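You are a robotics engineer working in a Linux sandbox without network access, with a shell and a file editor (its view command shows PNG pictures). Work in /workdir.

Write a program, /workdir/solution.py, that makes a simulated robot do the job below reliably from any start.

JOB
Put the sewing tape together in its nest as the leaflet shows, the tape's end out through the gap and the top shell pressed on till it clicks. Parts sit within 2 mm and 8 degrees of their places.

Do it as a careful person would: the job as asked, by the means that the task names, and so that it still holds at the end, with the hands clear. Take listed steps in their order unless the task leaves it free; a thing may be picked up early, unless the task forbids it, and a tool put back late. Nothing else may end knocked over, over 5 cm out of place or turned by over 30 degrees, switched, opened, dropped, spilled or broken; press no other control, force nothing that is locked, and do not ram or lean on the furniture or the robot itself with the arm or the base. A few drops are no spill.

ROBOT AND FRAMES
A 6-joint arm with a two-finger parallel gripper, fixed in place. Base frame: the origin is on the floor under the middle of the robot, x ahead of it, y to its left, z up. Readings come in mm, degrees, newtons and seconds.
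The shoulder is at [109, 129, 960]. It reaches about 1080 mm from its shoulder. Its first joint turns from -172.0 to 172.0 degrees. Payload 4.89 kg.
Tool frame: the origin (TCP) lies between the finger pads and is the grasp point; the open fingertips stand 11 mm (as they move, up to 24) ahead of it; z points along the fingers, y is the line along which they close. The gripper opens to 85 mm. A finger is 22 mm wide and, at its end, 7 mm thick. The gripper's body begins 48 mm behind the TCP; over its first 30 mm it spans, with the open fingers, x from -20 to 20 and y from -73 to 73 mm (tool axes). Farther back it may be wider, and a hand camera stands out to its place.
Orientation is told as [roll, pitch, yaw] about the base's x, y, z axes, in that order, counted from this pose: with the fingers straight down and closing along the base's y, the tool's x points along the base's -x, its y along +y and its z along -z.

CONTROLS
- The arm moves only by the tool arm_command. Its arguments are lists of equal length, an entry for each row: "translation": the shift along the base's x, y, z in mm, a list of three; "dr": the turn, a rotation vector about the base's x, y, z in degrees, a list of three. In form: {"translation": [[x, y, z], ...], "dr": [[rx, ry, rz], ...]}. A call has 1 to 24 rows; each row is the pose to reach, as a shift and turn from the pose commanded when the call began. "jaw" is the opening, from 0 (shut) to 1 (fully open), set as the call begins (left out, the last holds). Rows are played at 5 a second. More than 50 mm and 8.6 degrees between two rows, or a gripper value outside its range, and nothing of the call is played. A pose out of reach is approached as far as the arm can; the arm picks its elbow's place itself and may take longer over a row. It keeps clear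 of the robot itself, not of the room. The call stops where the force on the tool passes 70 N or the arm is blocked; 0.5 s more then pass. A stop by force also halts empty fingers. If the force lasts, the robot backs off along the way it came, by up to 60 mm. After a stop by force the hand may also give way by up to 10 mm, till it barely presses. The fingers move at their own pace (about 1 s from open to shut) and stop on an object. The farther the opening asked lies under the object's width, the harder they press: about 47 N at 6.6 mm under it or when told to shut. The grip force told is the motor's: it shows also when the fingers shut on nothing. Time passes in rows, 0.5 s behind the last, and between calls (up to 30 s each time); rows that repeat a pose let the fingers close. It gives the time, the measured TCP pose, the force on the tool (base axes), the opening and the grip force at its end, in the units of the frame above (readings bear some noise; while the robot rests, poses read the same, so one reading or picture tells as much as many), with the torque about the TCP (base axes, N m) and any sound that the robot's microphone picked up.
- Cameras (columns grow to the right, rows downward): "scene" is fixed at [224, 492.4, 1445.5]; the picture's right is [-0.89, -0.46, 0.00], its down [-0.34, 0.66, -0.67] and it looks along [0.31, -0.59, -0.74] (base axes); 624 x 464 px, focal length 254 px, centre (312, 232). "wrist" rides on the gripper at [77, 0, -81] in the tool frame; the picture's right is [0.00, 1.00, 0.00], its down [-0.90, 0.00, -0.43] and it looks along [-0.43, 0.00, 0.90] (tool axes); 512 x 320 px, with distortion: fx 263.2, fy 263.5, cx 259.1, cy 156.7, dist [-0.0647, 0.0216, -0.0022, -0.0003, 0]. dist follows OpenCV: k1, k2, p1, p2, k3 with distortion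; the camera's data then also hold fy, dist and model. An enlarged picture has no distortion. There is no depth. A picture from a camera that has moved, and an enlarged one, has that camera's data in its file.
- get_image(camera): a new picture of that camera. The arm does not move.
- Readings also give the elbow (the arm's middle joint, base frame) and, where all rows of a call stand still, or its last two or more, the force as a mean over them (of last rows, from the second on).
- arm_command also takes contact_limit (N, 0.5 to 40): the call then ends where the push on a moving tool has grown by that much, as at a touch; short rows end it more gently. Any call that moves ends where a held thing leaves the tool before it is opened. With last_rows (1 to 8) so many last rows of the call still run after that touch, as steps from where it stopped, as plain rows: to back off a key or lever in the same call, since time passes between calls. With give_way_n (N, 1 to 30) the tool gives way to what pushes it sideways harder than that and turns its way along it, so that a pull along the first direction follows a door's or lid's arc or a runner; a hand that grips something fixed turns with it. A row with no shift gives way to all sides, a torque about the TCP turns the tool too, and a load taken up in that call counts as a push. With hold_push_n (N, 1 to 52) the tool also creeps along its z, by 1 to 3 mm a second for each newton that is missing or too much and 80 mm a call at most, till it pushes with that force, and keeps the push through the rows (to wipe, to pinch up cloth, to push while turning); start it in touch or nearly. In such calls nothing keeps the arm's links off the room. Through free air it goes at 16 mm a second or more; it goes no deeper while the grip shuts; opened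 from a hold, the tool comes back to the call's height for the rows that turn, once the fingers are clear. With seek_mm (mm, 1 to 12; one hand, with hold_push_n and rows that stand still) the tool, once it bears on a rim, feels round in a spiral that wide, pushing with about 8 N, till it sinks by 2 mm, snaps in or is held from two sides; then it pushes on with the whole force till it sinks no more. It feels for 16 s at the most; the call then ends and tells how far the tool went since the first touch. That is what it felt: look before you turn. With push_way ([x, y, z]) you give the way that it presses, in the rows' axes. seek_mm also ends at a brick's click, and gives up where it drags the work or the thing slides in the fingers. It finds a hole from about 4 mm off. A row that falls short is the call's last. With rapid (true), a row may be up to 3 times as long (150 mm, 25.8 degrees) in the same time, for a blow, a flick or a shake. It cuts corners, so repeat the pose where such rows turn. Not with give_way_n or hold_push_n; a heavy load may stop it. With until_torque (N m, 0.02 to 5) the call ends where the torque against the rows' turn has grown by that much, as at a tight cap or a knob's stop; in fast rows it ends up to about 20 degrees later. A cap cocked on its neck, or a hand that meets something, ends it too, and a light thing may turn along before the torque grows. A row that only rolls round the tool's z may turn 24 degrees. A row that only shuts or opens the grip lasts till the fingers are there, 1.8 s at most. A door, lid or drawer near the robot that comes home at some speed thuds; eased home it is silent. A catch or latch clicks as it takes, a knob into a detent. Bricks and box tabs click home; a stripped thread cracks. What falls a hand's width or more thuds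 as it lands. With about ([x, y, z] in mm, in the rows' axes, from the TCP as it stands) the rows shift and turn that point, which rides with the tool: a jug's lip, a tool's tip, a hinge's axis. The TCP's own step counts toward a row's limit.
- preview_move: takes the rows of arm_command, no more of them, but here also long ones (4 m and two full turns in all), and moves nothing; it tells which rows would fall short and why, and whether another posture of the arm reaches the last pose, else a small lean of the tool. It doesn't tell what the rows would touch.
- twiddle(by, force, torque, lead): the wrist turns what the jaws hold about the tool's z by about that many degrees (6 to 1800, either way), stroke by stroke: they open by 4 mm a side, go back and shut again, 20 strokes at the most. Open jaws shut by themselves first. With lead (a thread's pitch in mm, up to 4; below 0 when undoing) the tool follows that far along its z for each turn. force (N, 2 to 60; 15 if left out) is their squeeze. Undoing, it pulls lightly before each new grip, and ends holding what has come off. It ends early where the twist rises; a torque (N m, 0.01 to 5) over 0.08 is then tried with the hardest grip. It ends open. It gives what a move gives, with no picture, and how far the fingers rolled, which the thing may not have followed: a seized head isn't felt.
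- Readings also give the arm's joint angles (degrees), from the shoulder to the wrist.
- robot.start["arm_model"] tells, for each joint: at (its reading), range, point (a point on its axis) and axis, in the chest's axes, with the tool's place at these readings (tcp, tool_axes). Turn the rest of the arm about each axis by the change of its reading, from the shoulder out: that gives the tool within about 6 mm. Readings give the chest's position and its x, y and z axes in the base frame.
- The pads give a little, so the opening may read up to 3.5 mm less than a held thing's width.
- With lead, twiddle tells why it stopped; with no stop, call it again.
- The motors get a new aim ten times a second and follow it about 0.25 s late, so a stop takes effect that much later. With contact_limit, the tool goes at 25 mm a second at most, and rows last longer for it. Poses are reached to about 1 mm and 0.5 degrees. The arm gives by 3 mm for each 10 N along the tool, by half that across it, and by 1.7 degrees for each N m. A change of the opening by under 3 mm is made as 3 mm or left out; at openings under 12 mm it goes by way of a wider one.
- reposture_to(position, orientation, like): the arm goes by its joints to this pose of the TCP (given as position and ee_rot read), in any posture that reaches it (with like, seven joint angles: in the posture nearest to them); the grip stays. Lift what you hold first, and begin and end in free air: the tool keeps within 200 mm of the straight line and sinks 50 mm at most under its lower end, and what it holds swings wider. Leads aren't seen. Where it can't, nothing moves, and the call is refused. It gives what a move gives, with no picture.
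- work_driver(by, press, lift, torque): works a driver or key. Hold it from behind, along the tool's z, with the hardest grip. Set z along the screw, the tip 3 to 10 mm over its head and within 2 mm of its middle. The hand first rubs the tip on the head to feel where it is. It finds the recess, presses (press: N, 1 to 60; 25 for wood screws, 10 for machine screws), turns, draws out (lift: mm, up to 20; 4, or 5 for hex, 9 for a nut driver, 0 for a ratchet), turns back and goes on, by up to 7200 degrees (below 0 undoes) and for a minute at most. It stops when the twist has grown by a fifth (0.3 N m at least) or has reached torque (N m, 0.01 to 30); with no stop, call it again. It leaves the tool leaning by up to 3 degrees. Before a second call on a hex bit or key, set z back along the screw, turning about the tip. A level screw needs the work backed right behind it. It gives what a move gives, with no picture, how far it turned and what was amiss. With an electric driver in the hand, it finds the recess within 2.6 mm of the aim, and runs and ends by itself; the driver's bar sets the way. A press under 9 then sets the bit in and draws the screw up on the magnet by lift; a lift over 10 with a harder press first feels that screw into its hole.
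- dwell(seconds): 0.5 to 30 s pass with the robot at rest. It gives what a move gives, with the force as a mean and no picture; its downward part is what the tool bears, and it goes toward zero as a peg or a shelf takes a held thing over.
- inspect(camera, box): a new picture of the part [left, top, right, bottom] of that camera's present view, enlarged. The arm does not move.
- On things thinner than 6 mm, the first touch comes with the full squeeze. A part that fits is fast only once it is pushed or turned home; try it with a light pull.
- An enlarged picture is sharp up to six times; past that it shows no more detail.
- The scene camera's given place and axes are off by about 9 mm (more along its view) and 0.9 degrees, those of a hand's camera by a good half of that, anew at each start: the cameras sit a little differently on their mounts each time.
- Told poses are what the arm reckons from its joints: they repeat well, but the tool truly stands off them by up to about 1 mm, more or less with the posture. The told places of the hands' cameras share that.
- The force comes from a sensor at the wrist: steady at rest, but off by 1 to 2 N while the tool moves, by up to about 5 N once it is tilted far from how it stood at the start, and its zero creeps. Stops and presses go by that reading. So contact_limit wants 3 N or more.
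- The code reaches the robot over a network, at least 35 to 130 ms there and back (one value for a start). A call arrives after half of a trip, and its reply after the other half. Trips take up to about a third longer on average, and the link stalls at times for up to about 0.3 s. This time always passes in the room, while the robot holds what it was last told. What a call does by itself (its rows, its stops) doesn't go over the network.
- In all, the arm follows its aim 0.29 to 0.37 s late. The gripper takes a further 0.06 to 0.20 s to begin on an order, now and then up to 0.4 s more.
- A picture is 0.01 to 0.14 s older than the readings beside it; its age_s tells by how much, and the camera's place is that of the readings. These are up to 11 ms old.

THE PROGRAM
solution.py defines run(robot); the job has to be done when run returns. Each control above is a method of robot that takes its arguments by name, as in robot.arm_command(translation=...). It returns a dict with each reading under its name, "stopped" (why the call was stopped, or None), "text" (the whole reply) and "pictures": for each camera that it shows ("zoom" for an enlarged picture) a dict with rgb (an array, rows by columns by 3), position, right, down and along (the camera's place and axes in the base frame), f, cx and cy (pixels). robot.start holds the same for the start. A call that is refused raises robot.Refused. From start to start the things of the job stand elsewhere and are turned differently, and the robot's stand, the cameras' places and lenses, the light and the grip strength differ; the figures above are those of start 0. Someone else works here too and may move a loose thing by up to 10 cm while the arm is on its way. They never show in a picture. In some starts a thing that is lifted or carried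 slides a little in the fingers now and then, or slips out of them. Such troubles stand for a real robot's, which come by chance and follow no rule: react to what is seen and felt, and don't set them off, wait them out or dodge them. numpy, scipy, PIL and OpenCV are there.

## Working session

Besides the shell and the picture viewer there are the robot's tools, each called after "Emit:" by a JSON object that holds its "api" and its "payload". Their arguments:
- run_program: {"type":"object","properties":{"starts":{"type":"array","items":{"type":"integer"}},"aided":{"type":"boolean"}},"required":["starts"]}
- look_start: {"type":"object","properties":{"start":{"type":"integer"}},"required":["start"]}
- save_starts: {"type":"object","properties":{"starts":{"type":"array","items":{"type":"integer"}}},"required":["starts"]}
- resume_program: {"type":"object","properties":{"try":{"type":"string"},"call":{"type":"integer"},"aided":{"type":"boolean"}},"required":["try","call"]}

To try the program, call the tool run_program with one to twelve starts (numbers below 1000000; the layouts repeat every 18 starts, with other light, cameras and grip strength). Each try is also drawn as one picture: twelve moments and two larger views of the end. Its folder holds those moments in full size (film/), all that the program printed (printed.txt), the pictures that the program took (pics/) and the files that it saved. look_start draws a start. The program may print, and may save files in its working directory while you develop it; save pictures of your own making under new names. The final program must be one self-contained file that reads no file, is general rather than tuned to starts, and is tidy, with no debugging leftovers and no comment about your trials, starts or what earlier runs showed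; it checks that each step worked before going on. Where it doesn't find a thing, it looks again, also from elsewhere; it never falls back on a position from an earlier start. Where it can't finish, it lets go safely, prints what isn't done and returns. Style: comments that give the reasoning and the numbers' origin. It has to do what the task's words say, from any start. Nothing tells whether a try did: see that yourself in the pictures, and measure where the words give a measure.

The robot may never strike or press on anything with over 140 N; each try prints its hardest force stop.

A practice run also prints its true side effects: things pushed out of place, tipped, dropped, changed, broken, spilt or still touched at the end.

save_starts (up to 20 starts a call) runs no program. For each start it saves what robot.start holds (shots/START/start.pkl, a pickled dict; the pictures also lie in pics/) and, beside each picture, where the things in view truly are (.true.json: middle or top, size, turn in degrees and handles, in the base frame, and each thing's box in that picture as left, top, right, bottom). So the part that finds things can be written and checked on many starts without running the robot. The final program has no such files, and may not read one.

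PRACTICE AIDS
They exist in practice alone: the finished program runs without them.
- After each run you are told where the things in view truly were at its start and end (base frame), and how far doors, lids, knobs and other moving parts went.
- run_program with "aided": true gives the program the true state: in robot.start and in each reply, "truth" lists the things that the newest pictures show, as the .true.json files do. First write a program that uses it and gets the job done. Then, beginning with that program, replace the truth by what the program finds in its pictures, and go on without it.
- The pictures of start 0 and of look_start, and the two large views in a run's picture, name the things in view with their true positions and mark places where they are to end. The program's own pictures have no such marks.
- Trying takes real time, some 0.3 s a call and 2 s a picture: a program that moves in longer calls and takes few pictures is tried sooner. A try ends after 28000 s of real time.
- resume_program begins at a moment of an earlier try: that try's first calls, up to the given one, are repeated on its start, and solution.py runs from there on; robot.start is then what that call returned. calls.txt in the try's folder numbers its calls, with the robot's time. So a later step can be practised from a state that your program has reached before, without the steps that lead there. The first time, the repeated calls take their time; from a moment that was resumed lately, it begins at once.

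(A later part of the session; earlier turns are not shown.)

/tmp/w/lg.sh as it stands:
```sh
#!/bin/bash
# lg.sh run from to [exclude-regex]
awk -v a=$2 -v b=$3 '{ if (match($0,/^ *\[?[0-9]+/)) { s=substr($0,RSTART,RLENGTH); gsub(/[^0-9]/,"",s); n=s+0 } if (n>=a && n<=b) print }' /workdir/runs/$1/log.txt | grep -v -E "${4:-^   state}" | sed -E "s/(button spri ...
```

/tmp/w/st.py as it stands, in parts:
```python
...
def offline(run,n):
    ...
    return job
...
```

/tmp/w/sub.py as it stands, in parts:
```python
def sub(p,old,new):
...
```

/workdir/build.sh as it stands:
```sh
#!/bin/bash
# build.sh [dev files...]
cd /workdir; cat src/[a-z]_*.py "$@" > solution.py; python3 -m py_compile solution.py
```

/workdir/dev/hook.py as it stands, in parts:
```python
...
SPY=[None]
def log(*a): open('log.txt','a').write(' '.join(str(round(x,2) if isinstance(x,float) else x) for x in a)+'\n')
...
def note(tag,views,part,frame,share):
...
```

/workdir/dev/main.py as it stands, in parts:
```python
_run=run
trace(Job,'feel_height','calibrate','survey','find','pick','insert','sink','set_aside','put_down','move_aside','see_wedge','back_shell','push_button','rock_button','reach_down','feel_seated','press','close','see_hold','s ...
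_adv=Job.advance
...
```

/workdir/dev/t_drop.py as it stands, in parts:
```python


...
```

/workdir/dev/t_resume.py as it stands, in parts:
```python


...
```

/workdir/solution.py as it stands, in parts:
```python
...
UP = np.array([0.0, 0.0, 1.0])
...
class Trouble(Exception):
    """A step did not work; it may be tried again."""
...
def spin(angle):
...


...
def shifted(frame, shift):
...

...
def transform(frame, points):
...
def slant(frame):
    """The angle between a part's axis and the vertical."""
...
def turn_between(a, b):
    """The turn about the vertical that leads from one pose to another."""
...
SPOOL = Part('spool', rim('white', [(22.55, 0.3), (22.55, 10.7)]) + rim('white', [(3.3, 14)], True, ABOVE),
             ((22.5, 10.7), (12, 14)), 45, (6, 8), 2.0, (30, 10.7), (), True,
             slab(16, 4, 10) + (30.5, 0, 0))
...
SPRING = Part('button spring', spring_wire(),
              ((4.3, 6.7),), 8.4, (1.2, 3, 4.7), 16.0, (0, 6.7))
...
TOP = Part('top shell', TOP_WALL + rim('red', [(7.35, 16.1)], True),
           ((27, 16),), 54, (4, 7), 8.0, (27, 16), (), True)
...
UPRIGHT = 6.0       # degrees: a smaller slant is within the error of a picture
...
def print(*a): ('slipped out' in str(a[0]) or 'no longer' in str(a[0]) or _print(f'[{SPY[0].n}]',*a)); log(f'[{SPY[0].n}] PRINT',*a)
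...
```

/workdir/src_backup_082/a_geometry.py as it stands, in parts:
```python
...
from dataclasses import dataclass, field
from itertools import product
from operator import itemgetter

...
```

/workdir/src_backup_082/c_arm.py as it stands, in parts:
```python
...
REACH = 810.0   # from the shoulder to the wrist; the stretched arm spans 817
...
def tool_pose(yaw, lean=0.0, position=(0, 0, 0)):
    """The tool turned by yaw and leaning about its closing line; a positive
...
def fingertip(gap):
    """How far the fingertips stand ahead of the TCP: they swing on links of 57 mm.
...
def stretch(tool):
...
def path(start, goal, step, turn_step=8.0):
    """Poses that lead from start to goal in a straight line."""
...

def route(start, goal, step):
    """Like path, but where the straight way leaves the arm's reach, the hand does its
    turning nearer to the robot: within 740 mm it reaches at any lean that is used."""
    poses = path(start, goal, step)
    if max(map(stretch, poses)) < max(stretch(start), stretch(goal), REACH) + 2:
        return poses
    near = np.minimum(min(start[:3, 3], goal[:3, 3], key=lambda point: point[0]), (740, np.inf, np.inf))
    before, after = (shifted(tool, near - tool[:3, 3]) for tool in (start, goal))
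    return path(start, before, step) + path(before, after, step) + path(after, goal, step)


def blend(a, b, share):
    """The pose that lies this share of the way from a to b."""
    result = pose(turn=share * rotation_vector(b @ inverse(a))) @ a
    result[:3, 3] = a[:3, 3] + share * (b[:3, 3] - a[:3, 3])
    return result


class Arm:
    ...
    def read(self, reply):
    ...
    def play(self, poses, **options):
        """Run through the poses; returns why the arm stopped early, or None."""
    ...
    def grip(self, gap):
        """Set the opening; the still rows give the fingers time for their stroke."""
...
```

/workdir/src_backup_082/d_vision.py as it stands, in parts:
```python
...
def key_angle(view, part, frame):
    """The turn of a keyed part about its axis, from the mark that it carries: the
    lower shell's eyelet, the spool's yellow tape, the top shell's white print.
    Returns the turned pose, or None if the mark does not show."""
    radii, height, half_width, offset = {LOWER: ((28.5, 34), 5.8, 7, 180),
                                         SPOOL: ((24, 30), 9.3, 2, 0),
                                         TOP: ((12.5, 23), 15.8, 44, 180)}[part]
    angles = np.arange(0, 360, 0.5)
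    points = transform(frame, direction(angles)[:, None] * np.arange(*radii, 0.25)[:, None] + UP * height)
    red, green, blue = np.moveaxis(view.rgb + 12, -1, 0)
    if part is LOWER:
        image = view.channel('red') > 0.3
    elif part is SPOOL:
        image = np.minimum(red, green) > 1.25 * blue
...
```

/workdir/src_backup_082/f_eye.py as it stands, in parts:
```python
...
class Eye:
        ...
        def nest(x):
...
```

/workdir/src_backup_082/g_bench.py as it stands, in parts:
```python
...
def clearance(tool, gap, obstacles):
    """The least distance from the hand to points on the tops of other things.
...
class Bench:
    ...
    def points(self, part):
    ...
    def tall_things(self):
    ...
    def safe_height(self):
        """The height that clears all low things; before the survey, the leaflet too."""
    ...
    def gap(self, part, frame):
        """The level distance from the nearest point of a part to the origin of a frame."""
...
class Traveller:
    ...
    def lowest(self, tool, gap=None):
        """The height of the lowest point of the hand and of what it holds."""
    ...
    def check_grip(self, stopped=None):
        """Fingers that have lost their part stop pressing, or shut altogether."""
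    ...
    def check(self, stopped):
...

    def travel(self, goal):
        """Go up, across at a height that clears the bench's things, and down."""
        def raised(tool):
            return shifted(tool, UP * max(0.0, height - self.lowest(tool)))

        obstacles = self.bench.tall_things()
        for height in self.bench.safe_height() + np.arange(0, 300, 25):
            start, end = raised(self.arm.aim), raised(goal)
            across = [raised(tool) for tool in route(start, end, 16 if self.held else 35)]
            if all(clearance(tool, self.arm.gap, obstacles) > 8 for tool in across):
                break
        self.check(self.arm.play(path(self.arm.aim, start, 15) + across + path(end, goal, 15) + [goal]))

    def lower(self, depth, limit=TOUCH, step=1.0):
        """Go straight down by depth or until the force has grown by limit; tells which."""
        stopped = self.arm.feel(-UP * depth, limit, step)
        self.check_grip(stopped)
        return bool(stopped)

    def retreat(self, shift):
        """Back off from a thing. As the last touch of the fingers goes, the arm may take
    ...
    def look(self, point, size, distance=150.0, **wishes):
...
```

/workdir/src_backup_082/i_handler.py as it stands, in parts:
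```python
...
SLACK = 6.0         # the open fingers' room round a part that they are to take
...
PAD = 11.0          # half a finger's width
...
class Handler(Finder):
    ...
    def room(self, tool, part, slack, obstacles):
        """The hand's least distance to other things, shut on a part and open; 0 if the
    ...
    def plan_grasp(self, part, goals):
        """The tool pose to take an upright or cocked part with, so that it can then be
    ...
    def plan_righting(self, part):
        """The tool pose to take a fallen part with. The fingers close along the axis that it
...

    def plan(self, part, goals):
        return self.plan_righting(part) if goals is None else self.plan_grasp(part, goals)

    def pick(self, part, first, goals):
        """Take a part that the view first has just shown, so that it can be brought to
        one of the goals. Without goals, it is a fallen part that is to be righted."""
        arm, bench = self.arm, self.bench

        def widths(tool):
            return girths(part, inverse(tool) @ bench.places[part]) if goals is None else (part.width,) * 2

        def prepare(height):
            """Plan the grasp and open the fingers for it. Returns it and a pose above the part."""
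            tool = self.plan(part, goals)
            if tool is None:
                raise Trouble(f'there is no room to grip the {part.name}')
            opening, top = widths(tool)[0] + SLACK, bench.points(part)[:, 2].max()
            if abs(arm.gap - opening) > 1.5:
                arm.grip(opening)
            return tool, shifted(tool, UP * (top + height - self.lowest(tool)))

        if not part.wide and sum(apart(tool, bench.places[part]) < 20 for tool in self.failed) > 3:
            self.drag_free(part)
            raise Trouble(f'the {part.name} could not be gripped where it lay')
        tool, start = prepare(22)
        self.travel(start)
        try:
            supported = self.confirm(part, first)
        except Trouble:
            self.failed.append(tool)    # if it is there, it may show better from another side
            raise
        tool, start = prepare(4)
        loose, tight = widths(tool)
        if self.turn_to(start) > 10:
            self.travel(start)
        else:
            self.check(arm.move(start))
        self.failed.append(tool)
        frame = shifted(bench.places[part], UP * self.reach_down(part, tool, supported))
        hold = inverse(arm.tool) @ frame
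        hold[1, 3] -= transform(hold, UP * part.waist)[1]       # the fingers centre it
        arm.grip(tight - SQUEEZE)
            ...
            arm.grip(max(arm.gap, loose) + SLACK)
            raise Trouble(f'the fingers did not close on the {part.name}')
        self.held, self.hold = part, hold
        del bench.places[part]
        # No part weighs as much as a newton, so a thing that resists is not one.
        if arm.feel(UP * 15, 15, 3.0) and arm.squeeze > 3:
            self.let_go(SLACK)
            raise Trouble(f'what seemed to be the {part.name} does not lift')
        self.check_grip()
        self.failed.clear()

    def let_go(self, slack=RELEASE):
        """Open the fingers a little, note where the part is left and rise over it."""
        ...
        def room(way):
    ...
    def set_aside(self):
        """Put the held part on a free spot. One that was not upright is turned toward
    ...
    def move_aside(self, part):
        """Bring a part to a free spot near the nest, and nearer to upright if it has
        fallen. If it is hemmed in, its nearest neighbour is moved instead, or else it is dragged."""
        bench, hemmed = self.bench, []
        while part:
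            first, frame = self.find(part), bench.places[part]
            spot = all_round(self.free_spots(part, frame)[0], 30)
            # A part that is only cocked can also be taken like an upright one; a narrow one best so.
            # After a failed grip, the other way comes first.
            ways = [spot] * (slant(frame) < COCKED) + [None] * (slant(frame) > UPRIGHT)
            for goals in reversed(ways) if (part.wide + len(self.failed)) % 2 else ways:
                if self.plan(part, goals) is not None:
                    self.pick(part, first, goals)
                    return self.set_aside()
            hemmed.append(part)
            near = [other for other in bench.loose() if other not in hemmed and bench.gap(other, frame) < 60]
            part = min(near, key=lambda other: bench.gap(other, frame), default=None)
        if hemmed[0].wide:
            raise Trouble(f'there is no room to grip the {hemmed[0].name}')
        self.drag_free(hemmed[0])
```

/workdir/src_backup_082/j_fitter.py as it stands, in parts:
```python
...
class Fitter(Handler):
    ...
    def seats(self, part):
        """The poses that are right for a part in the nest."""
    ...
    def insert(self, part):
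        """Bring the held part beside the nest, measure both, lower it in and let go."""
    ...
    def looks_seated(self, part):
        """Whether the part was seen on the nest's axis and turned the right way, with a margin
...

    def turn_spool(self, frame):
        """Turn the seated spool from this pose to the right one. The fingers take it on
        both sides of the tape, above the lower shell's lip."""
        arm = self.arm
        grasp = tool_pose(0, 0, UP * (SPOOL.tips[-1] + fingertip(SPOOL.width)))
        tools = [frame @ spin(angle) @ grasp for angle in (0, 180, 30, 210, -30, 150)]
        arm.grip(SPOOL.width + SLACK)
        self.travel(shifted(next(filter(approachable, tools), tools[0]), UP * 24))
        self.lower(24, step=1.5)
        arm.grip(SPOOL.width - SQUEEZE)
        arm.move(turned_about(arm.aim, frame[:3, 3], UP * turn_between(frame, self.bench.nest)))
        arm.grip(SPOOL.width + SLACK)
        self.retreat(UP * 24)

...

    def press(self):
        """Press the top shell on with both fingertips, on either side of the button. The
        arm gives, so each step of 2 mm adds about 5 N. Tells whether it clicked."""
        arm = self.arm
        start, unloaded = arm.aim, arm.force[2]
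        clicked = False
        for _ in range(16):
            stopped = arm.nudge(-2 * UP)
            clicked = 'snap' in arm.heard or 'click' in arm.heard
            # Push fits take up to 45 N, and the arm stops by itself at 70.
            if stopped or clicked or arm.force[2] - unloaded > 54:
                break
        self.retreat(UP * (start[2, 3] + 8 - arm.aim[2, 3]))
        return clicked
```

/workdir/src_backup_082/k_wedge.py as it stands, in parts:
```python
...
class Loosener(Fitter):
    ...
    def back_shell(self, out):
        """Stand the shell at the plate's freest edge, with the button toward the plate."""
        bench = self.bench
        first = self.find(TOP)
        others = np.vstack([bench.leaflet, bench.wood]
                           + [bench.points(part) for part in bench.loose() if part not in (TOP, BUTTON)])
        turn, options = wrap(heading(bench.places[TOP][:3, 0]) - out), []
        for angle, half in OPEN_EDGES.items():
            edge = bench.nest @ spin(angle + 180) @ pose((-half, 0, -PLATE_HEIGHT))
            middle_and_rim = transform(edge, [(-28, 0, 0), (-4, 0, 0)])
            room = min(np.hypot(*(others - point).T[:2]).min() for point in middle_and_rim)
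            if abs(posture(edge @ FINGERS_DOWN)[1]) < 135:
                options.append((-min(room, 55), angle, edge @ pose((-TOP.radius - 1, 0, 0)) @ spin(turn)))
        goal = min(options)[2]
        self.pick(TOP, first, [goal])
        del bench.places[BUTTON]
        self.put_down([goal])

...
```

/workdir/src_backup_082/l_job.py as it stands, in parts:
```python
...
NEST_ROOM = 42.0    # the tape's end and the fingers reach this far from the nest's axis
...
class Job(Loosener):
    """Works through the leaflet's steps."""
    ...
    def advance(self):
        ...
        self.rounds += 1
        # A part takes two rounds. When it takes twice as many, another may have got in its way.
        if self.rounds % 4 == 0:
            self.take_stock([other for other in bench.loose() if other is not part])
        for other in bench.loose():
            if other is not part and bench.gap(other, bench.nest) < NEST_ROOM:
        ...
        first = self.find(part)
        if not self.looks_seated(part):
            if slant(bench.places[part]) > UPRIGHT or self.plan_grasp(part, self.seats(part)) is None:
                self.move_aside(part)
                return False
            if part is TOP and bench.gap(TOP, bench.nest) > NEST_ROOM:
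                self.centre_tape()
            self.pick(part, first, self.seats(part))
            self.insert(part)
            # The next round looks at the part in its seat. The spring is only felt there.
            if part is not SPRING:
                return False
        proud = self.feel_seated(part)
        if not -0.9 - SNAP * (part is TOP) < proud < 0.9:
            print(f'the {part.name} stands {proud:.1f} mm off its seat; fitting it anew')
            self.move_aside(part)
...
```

```bash
cd /workdir && cat > /tmp/w/e1.py <<'EOF'
exec(open('/tmp/w/sub.py').read())
H='/workdir/src/i_handler.py'
sub(H,'''    def plan(self, part, goals):
        return self.plan_righting(part) if goals is None else self.plan_grasp(part, goals)

''','')
sub(H,'''        """Take a part that the view first has just shown, so that it can be brought to
        one of the goals. Without goals, it is a fallen part that is to be righted."""
        arm, bench = self.arm, self.bench

''','''        """Take a part that the view first has just shown, so that it can be brought to one of the
        goals. Without goals, it is a fallen part that is to be righted. Tells whether there was room."""
        arm, bench = self.arm, self.bench

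        def plan():
            return self.plan_righting(part) if goals is None else self.plan_grasp(part, goals)

''')
sub(H,'''        def prepare(height):
            """Plan the grasp and open the fingers for it. Returns it and a pose above the part."""
            tool = self.plan(part, goals)
            if tool is None:
                raise Trouble(f'there is no room to grip the {part.name}')
            opening, top = widths(tool)[0] + SLACK, bench.points(part)[:, 2].max()
            if abs(arm.gap - opening) > 1.5:
                arm.grip(opening)
            return tool, shifted(tool, UP * (top + height - self.lowest(tool)))
''','''        def prepare(tool, height):
            """Open the fingers for a grasp. Returns the pose this high over the part."""
            opening, top = widths(tool)[0] + SLACK, bench.points(part)[:, 2].max()
            if abs(arm.gap - opening) > 1.5:
                arm.grip(opening)
            return shifted(tool, UP * (top + height - self.lowest(tool)))
''')
sub(H,'''        tool, start = prepare(22)
        self.travel(start)
''','''        tool = plan()
        if tool is None:
            return False
        self.travel(prepare(tool, 22))
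''')
sub(H,'''        tool, start = prepare(4)
        loose, tight = widths(tool)
''','''        tool = plan()
        if tool is None:
            return False
        start, (loose, tight) = prepare(tool, 4), widths(tool)
''')
sub(H,'''        self.check_grip()
        self.failed.clear()
''','''        self.check_grip()
        self.failed.clear()
        return True
''')
sub(H,'''                if self.plan(part, goals) is not None:
                    self.pick(part, first, goals)
                    return self.set_aside()
''','''                if self.pick(part, first, goals):
                    return self.set_aside()
''')
K='/workdir/src/k_wedge.py'
sub(K,'''        self.pick(TOP, first, [goal])
''','''        if not self.pick(TOP, first, [goal]):
            raise Trouble('there is no room to grip the top shell')
''')
J='/workdir/src/l_job.py'
sub(J,'''        if not self.looks_seated(part):
            if slant(bench.places[part]) > UPRIGHT or self.plan_grasp(part, self.seats(part)) is None:
                self.move_aside(part)
                return False
            if part is TOP and bench.gap(TOP, bench.nest) > NEST_ROOM:
                self.centre_tape()
            self.pick(part, first, self.seats(part))
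            self.insert(part)
            # The next round looks at the part in its seat. The spring is only felt there.
            if part is not SPRING:
                return False
''','''        if not self.looks_seated(part):
            if part is TOP and bench.gap(TOP, bench.nest) > NEST_ROOM and not self.centre_tape():
                raise Trouble('the tape\\'s end is not seen in the gap')
            if slant(bench.places[part]) > UPRIGHT or not self.pick(part, first, self.seats(part)):
                self.move_aside(part)
                return False
            self.insert(part)
            # The next round looks at the part in its seat. The spring is only felt there.
            if part is not SPRING:
                return False
        elif part is TOP and not self.clicked and not self.centre_tape():   # the shell may have dragged it
            self.move_aside(part)
            return False
''')
F='/workdir/src/j_fitter.py'
s=open(F).read(); i=s.index('    def turn_spool'); j=s.index('    def press')
s=s[:i]+'''    def sweep_tape(self, turn):
        """Turn the seated spool, which is off by this angle, by the tape's end. The fingers come down on
        both sides of it, clear of the shells and over the nest's arcs, and close to just over its 4 mm."""
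        arm, place = self.arm, (TOP.radius + 2.5 + PAD, 0, 6 + fingertip(0))
        opening = 2 * (np.abs(transform(spin(turn), SPOOL.extra)[:, 1]).max() + SLACK)
        tools = [self.bench.nest @ tool_pose(yaw, 0, place) for yaw in (0, 180)]
        tool = min(filter(approachable, tools), key=self.turn_to, default=tools[0])
        arm.grip(opening)
        self.travel(shifted(tool, UP * 24))
        if not self.lower(24, step=1.5):
            arm.grip(5.5)
            arm.grip(opening)
        self.retreat(UP * 24)

    def centre_tape(self):
        """Bring the tape's end to the middle of the gap. Tells whether it is seen there,
        with a margin to the job's 8 degrees."""
        seat = self.seats(SPOOL)[0]
        for limit, distance in ((3, 150), (3, 150), (4, 190), (5, 130), (6, 170)):
            frame = key_angle(self.look(transform(seat, SPOOL.extra.mean(0)), 50, distance), SPOOL, seat)
            if frame is None:
                continue
            if abs(turn_between(seat, frame)) < limit:
                return True
            self.sweep_tape(turn_between(seat, frame))
        return False

'''+s[j:]
open(F,'w').write(s)
sub('/workdir/src/d_vision.py','SPOOL: ((24, 30), 9.3','SPOOL: ((24, 31), 9.3')
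A='/workdir/src/c_arm.py'
s=open(A).read(); i=s.index('def route('); j=s.index('def blend')
s=s[:i]+'''def routes(start, goal, step):
    """Ways from start to goal: the straight one, then two on which the hand does its turning nearer
    to the robot, within the 740 mm that it reaches at any lean, and farther from the leaflet."""
    yield path(start, goal, step)
    near = np.minimum(min(start[:3, 3], goal[:3, 3], key=first_item), (740, np.inf, np.inf))
    for via in (near, near - (0, 100, 0)):
        before, after = (shifted(tool, via - tool[:3, 3]) for tool in (start, goal))
        yield path(start, before, step) + path(before, after, step) + path(after, goal, step)


'''+s[j:]
open(A,'w').write(s)
B='/workdir/src/g_bench.py'
s=open(B).read(); i=s.index('    def travel('); j=s.index('    def lower(')
s=s[:i]+'''    def clear_ways(self, goal):
        """Ways up, across and down to a pose that clear the bench's things, lowest first."""
        def raised(tool):
            return shifted(tool, UP * max(0.0, height - self.lowest(tool)))

        obstacles = self.bench.tall_things()
        for height in self.bench.safe_height() + np.arange(0, 300, 25):
            start, end = raised(self.arm.aim), raised(goal)
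            for route in routes(start, end, 16 if self.held else 35):
                across = [raised(tool) for tool in route]
                if all(clearance(tool, self.arm.gap, obstacles) > 8 for tool in across):
                    yield path(self.arm.aim, start, 15) + across + path(end, goal, 15)

    def travel(self, goal):
        """Go to a pose by the first clear way that is within reach, or else by the one that is nearest to it."""
        limit, ways = max(stretch(self.arm.aim), stretch(goal), REACH) + 2, []
        for way in self.clear_ways(goal):
            ways.append((max(map(stretch, way)), way))
            if ways[-1][0] < limit:
                break
        if not ways:
            raise Trouble('there is no clear way for the hand')
        self.check(self.arm.play(min(ways, key=first_item)[1] + [goal]))

'''+s[j:]
open(B,'w').write(s)
EOF
python3 /tmp/w/e1.py && ./build.sh && awk 'length>110' solution.py; cat /tmp/w/st.py
```

```text
        """Go to a pose by the first clear way that is within reach, or else by the one that is nearest to it."""
# offline job from a state file
import sys,pickle,glob,os,re,importlib.util,subprocess,numpy as np
src=''.join(open(f).read() for f in sorted(glob.glob('/workdir/src/[a-z]_*.py')))
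exec(compile(src,'sol','exec'))
np.set_printoptions(precision=2,suppress=True,linewidth=200)
P={p.name:p for p in STEPS}
def states(run): return sorted(int(re.findall(r'state_(\d+)',f)[0]) for f in glob.glob(f'/workdir/runs/{run}/state_*.pkl'))
def offline(run,n):
    n=min(s for s in states(run) if s>=n)
    d=pickle.load(open(f'/workdir/runs/{run}/state_{n}.pkl','rb'))
    job=Job.__new__(Job); job.arm=Arm.__new__(Arm); job.arm.aim=job.arm.tool=d['aim']; job.arm.gap=20
    job.eye=Eye.__new__(Eye); job.eye.__dict__.update(d['eye'],arm=job.arm)
    job.bench=Bench(); job.bench.__dict__.update(d['bench']); job.bench.seated=[P[n] for n in d['bench']['seated']]; job.bench.places={P[n]:f for n,f in d['bench']['places'].items()}
    job.__dict__.update(d['job']); job.held=None; job.T=d['T']; job.n=n
    return job
def fs(F): return '%s axis-heading %.1f slant %.1f'%(F[:3,3],heading(F[:3,2]),slant(F))
TN={'lower shell':'lower tape shell','spring drum':'spring drum','spool':'tape spool','brake ring':'brake ring','button spring':'button spring','rewind button':'rewind button','top shell':'top tape shell'}
CASES=[('069_start115',490,SPRING),('069_start117',630,SPRING),('069_start121',610,SPRING),('069_start130',240,RING),('069_start132',140,DRUM),('069_start134',380,SPRING)]
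```

```bash
cd /workdir && cat > /tmp/w/e2.py <<'EOF'
A='/workdir/src/c_arm.py'
s=open(A).read(); i=s.index('def routes('); j=s.index('def blend')
s=s[:i]+'''def detour(start, goal, step, aside):
    """Like path, but the hand does its turning nearer to the robot, within the 740 mm that it
    reaches at any lean that is used, and by aside farther to the right, away from the leaflet."""
    near = np.minimum(min(start[:3, 3], goal[:3, 3], key=first_item), (740, np.inf, np.inf)) - (0, aside, 0)
    before, after = (shifted(tool, near - tool[:3, 3]) for tool in (start, goal))
    return path(start, before, step) + path(before, after, step) + path(after, goal, step)


'''+s[j:]
open(A,'w').write(s)
B='/workdir/src/g_bench.py'
s=open(B).read(); i=s.index('    def clear_ways('); j=s.index('    def lower(')
s=s[:i]+'''    def way_to(self, goal, route):
        """Poses that lead up, along the route at a height that clears the bench's things, and down."""
        def raised(tool):
            return shifted(tool, UP * max(0.0, height - self.lowest(tool)))

        obstacles = self.bench.tall_things()
        for height in self.bench.safe_height() + np.arange(0, 300, 25):
            start, end = raised(self.arm.aim), raised(goal)
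            across = [raised(tool) for tool in route(start, end, 16 if self.held else 35)]
            if all(clearance(tool, self.arm.gap, obstacles) > 8 for tool in across):
                break
        return path(self.arm.aim, start, 15) + across + path(end, goal, 15) + [goal]

    def travel(self, goal):
        """Go to a pose; by a detour where the straight way leaves the arm's reach."""
        def overreach(way):
            return int(max(map(stretch, way)) - max(stretch(self.arm.aim), stretch(goal), REACH) > 2)

        ways = [self.way_to(goal, path)]
        if overreach(ways[0]):
            ways += [self.way_to(goal, partial(detour, aside=aside)) for aside in (0, 100)]
        self.check(self.arm.play(min(ways, key=overreach)))

'''+s[j:]
s=s.replace('''            return int(max(map(stretch, way)) - max(stretch(self.arm.aim), stretch(goal), REACH) > 2)

        ways = [self.way_to(goal, path)]''','''            return max(round(max(map(stretch, way)) - limit), 0)

        limit, ways = max(stretch(self.arm.aim), stretch(goal), REACH) + 1.5, [self.way_to(goal, path)]''')
open(B,'w').write(s)
exec(open('/tmp/w/sub.py').read())
sub('/workdir/src/a_geometry.py','from itertools import product\n','from functools import partial\nfrom itertools import product\n')
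EOF
python3 /tmp/w/e2.py && ./build.sh && awk 'length>110' solution.py; cat > /tmp/w/t137.py <<'EOF'
exec(open('/tmp/w/st.py').read())
job=offline('082_start137',128)
job.arm.aim=job.arm.tool=tool_pose(-15,0,(920.8,273.8,822.4)); job.arm.gap=19.2
goal=tool_pose(-89.2,15,(948,267,795))
print(stretch(job.arm.aim),stretch(goal))
for r in (path,partial(detour,aside=0),partial(detour,aside=100)):
    w=job.way_to(goal,r); print(len(w),max(map(stretch,w)),max(t[2,3] for t in w))
EOF
python3 /tmp/w/t137.py
```

```text
800.1413592870741 804.9796386958369
17 828.2123649237807 847.1758427982891
35 819.8346287253426 897.1758427982891
30 810.9924302134258 847.1758427982891
```

```bash
cd /workdir && ls runs/082_start123/state_451.pkl runs/082_start137/state_128.pkl runs/082_start135/state_491.pkl && printf "082_start123/state_451.pkl\n082_start137/state_128.pkl\n082_start135/state_491.pkl\n" > dev/resume_list.txt && sed -i "s/'roll_upright')/'sweep_tape','centre_tape','drag_free')/" dev/hook.py && cat >> dev/hook.py <<'EOF'
_key=key_angle
def key_angle(view,part,frame):
    F=_key(view,part,frame)
    import sys
    if sys._getframe(1).f_code.co_name=='centre_tape': note('tape',[view],part,frame if F is None else F,0.0 if F is None else 1.0); log('   tape turn',None if F is None else float(turn_between(frame,F)))
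    return F
EOF
grep -n "roll_upright\|sweep_tape" dev/hook.py dev/main.py; sed -i "s/'roll_upright')/'sweep_tape','centre_tape','drag_free')/" dev/main.py; ./build.sh dev/hook.py dev/main.py dev/t_resume.py
```

```text
runs/082_start123/state_451.pkl
runs/082_start135/state_491.pkl
runs/082_start137/state_128.pkl
dev/main.py:2:trace(Job,'feel_height','calibrate','survey','find','pick','insert','sink','set_aside','put_down','move_aside','see_wedge','back_shell','push_button','rock_button','reach_down','feel_seated','press','close','see_hold','see_stack','confirm','roll_upright')
```

Emit:
{"api": "resume_program", "payload": {"try": "082_start123", "call": 451, "aided": true}}

```text
start 123: the program ran to its end; ended at 876 s after 35 calls; force stops 0; side effects: none; picture: runs/083_start123/film.png
truly, at the start (base frame, mm): lower tape shell middle [666.0, 141.0, 740.0], turned 127.0 degrees; spring drum middle [927.0, 335.0, 734.0], turned 58.0 degrees; tape spool middle [555.0, 168.0, 737.0], turned 122.0 degrees; brake ring middle [850.0, 287.0, 751.0], turned 9.0 degrees; rewind button middle [871.0, 370.0, 735.0], turned -161.0 degrees; top tape shell middle [439.0, 274.0, 738.0], turned 3.0 degrees; sewing tape leaflet middle [751.0, 512.0, 863.0], turned -5.0 degrees
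truly, at the end (base frame, mm): lower tape shell middle [661.0, 274.0, 752.0], turned 1.0 degrees; tape spool middle [661.0, 262.0, 751.0], turned 1.0 degrees; rewind button middle [661.0, 270.0, 765.0], turned -143.0 degrees; top tape shell middle [661.0, 270.0, 757.0], turned -2.0 degrees; small parts board middle [829.0, 256.0, 741.0], turned 9.0 degrees; sewing tape leaflet middle [751.0, 512.0, 863.0], turned -5.0 degrees; press ram middle [1077.0, 327.0, 797.0], turned 0.0 degrees; eyelet die middle [1077.0, 265.0, 754.0], turned 0.0 degrees
[451] from (np.float64(0.4157814039060512), '082_start123/state_451.pkl')
[485] done
```

```bash
cd /workdir; /tmp/w/lg.sh 083_start123 451 472
```

```text
[451] PRINT from (np.float64(0.4157814039060512), '082_start123/state_451.pkl')
[451] > find top shell
452 rows=5  -> [614.2, 304.9, 821.7] [-0.2, 11.5, 139.4] F=[0.9, -1.6, 0.3] gap=57.1 g=0.1  
[454] #137 rec1  [659.13 269.91 749.02] yaw -90.5 slant 0.0 match 0.94 
[454] #138 rec1  [659.16 269.92 748.13] yaw -0.0 slant 0.0 match 0.99 
[454] > centre_tape
455 rows=4  -> [613.1, 275.3, 816.5] [-0.2, 11.4, 139.4] F=[0.0, -0.9, -0.3] gap=57.1 g=0.1  
[457] #139 tape spool [659.71 269.96 743.48] yaw -95.2 slant 0.0 match 1.00 T [659.0, 263.0, 751.0], [744.0, 758.0], -6.0, 0)
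tape turn -4.82
[457] > sweep_tape
458 rows=6 {'jaw': 0.264} -> [613.1, 275.4, 816.5] [-0.1, 11.4, 139.4] F=[-0.2, -0.8, -0.4] gap=22.3 g=0.0  
459 rows=10  -> [659.9, 229.2, 795.7] [0.2, 0.1, 89.6] F=[-0.1, -0.8, 0.4] gap=22.3 g=0.1  
460 rows=17 {cl: 3.5} -> [659.9, 229.3, 771.6] [0.2, 0.1, 89.6] F=[-0.5, -0.8, 1.0] gap=22.3 g=0.1  
461 rows=5 {'jaw': 0.065} -> [659.9, 229.3, 771.5] [0.2, 0.2, 89.6] F=[-0.4, -0.5, 0.9] gap=4.3 g=3.4  
462 rows=5 {'jaw': 0.264} -> [659.9, 229.3, 771.5] [0.2, 0.2, 89.6] F=[-0.3, -0.8, 0.9] gap=22.9 g=0.1  
463 rows=8  -> [659.7, 229.1, 795.5] [0.2, 0.2, 89.6] F=[-0.5, -1.2, 0.4] gap=22.9 g=0.1  
464 rows=6  -> [656.8, 297.5, 817.0] [0.0, 11.4, 89.6] F=[-0.3, -1.2, 0.2] gap=22.9 g=0.1  
[466] #140 tape spool [659.71 269.96 743.48] yaw -90.0 slant 0.0 match 1.00 T [660.0, 263.0, 751.0], [744.0, 758.0], 0.0, 0)
tape turn 0.35
[466] < centre_tape True
[466] > feel_seated top shell
[466] > feel_height
467 rows=2  -> [657.0, 297.4, 824.0] [0.0, 11.4, 89.6] F=[-0.3, -1.0, 0.2] gap=22.9 g=0.1  
468 rows=4 {'jaw': 0.318} -> [657.0, 297.4, 824.0] [0.0, 11.4, 89.6] F=[-0.6, -0.9, -0.2] gap=26.7 g=0.1  
469 rows=5  -> [659.3, 269.6, 811.1] [-0.1, -0.3, 89.6] F=[-0.5, -0.2, 0.5] gap=26.7 g=0.0  
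470 rows=22 {cl: 3.5} -> [659.6, 269.9, 789.4] [-0.1, -0.3, 89.6] F=[-0.5, -0.7, 1.7] gap=26.7 g=0.4 stop 13: touch 
[470] < feel_height 765.52
[470] < feel_seated 0.04
[470] > close
[470] > press
471 rows=4  -> [659.8, 269.9, 789.2] [-0.1, -0.3, 89.6] F=[-0.6, -1.2, 5.2] gap=26.7 g=0.1  
472 rows=4  -> [660.3, 269.9, 789.1] [-0.2, -0.3, 89.6] F=[-1.1, -1.1, 9.4] gap=26.7 g=0.2  
```

Emit:
{"api": "resume_program", "payload": {"try": "082_start137", "call": 128, "aided": true}}

```text
start 137: the program ran to its end; ended at 461 s after 103 calls; force stops 0; side effects: none; picture: runs/084_start137/film.png
truly, at the start (base frame, mm): lower tape shell middle [488.0, 75.0, 740.0], turned -164.0 degrees; spring drum middle [962.0, 272.0, 734.0], turned 64.0 degrees; tape spool middle [633.0, 132.0, 737.0], turned 28.0 degrees; brake ring middle [939.0, 57.0, 751.0], turned -4.0 degrees; rewind button middle [842.0, 190.0, 735.0], turned 70.0 degrees; top tape shell middle [650.0, -4.0, 738.0], turned -62.0 degrees; sewing tape leaflet middle [689.0, 393.0, 863.0], turned -7.0 degrees; light switch rocker middle [600.0, 584.0, 1193.0], turned to 7.0 degrees (shut -7.0, open 7.0); door lever middle [239.0, 622.0, 1021.0], turned to -0.0 degrees (shut 0.0, open 40.0)
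truly, at the end (base frame, mm): lower tape shell middle [760.0, 124.0, 752.0], turned 0.0 degrees; spring drum middle [760.0, 120.0, 748.0], turned 20.0 degrees; tape spool middle [633.0, 132.0, 737.0], turned 28.0 degrees; brake ring middle [939.0, 57.0, 751.0], turned -4.0 degrees; rewind button middle [842.0, 190.0, 735.0], turned 70.0 degrees; top tape shell middle [650.0, -4.0, 738.0], turned -62.0 degrees; small parts board middle [912.0, 31.0, 741.0], turned -4.0 degrees; sewing tape leaflet middle [689.0, 393.0, 863.0], turned -7.0 degrees; press ram middle [1177.0, 177.0, 797.0], turned 0.0 degrees
truly, parts that move: light switch rocker turns from -7 (shut) to 7 (open) degrees: 7 at the start, 7 to 7 on the way, 7 at the end; door lever turns from 0 (shut) to 40 (open) degrees: -0 at the start, -0 to -0 on the way, -0 at the end
[128] from (np.float64(0.1772184447139821), '082_start137/state_128.pkl')
[230] done
```

Emit:
{"api": "resume_program", "payload": {"try": "082_start135", "call": 491, "aided": true}}

```text
start 135: the program ran to its end; ended at 1066 s after 49 calls; force stops 0; side effects: none; picture: runs/085_start135/film.png
truly, at the start (base frame, mm): lower tape shell middle [806.0, 97.0, 740.0], turned -140.0 degrees; spring drum middle [847.0, 173.0, 734.0], turned -158.0 degrees; tape spool middle [759.0, 325.0, 737.0], turned 175.0 degrees; button spring middle [517.0, 224.0, 733.0], turned -71.0 degrees; rewind button middle [700.0, 345.0, 748.0], turned 62.0 degrees; top tape shell middle [678.0, 335.0, 738.0], turned 24.0 degrees
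truly, at the end (base frame, mm): lower tape shell middle [760.0, 223.0, 752.0], turned 0.0 degrees; spring drum middle [760.0, 220.0, 748.0], turned 74.0 degrees; tape spool middle [760.0, 212.0, 751.0], turned -1.0 degrees; brake ring middle [761.0, 219.0, 757.0], turned 149.0 degrees; button spring middle [760.0, 220.0, 761.0], turned -19.0 degrees; rewind button middle [672.0, 308.0, 735.0], turned 33.0 degrees; top tape shell middle [654.0, 236.0, 738.0], turned -7.0 degrees; small parts board middle [952.0, 272.0, 741.0], turned 18.0 degrees; sewing tape leaflet middle [721.0, 500.0, 863.0], turned 5.0 degrees; press ram middle [1177.0, 277.0, 797.0], turned 0.0 degrees; eyelet die middle [1177.0, 215.0, 754.0], turned 0.0 degrees
[491] from (np.float64(0.16997674319844022), '082_start135/state_491.pkl')
[539] done
```

```bash
cd /workdir && sed -i 's/            arm.grip(5.5)/            arm.grip(6)/' src/j_fitter.py && cat > dev/t_twist.py <<'EOF'


# ======== development: turn the tape off its place before the top shell goes on ========
_twisted=[]; _ct=Job.centre_tape
def centre_tape(self):
    if not _twisted:
        _twisted.append(1); b=self.bench; nest=b.nest; a=np.random.default_rng().choice([-12,-8,-5,5,8,12])
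        b.nest=nest@spin(a)
        try: self.sweep_tape(a)
        finally: b.nest=nest
        log(f'[{SPY[0].n}] PRINT twisted',a)
    return _ct(self)
Job.centre_tape=centre_tape
EOF
./build.sh dev/hook.py dev/t_drop.py dev/t_twist.py dev/main.py
```

```text
(no output)
```

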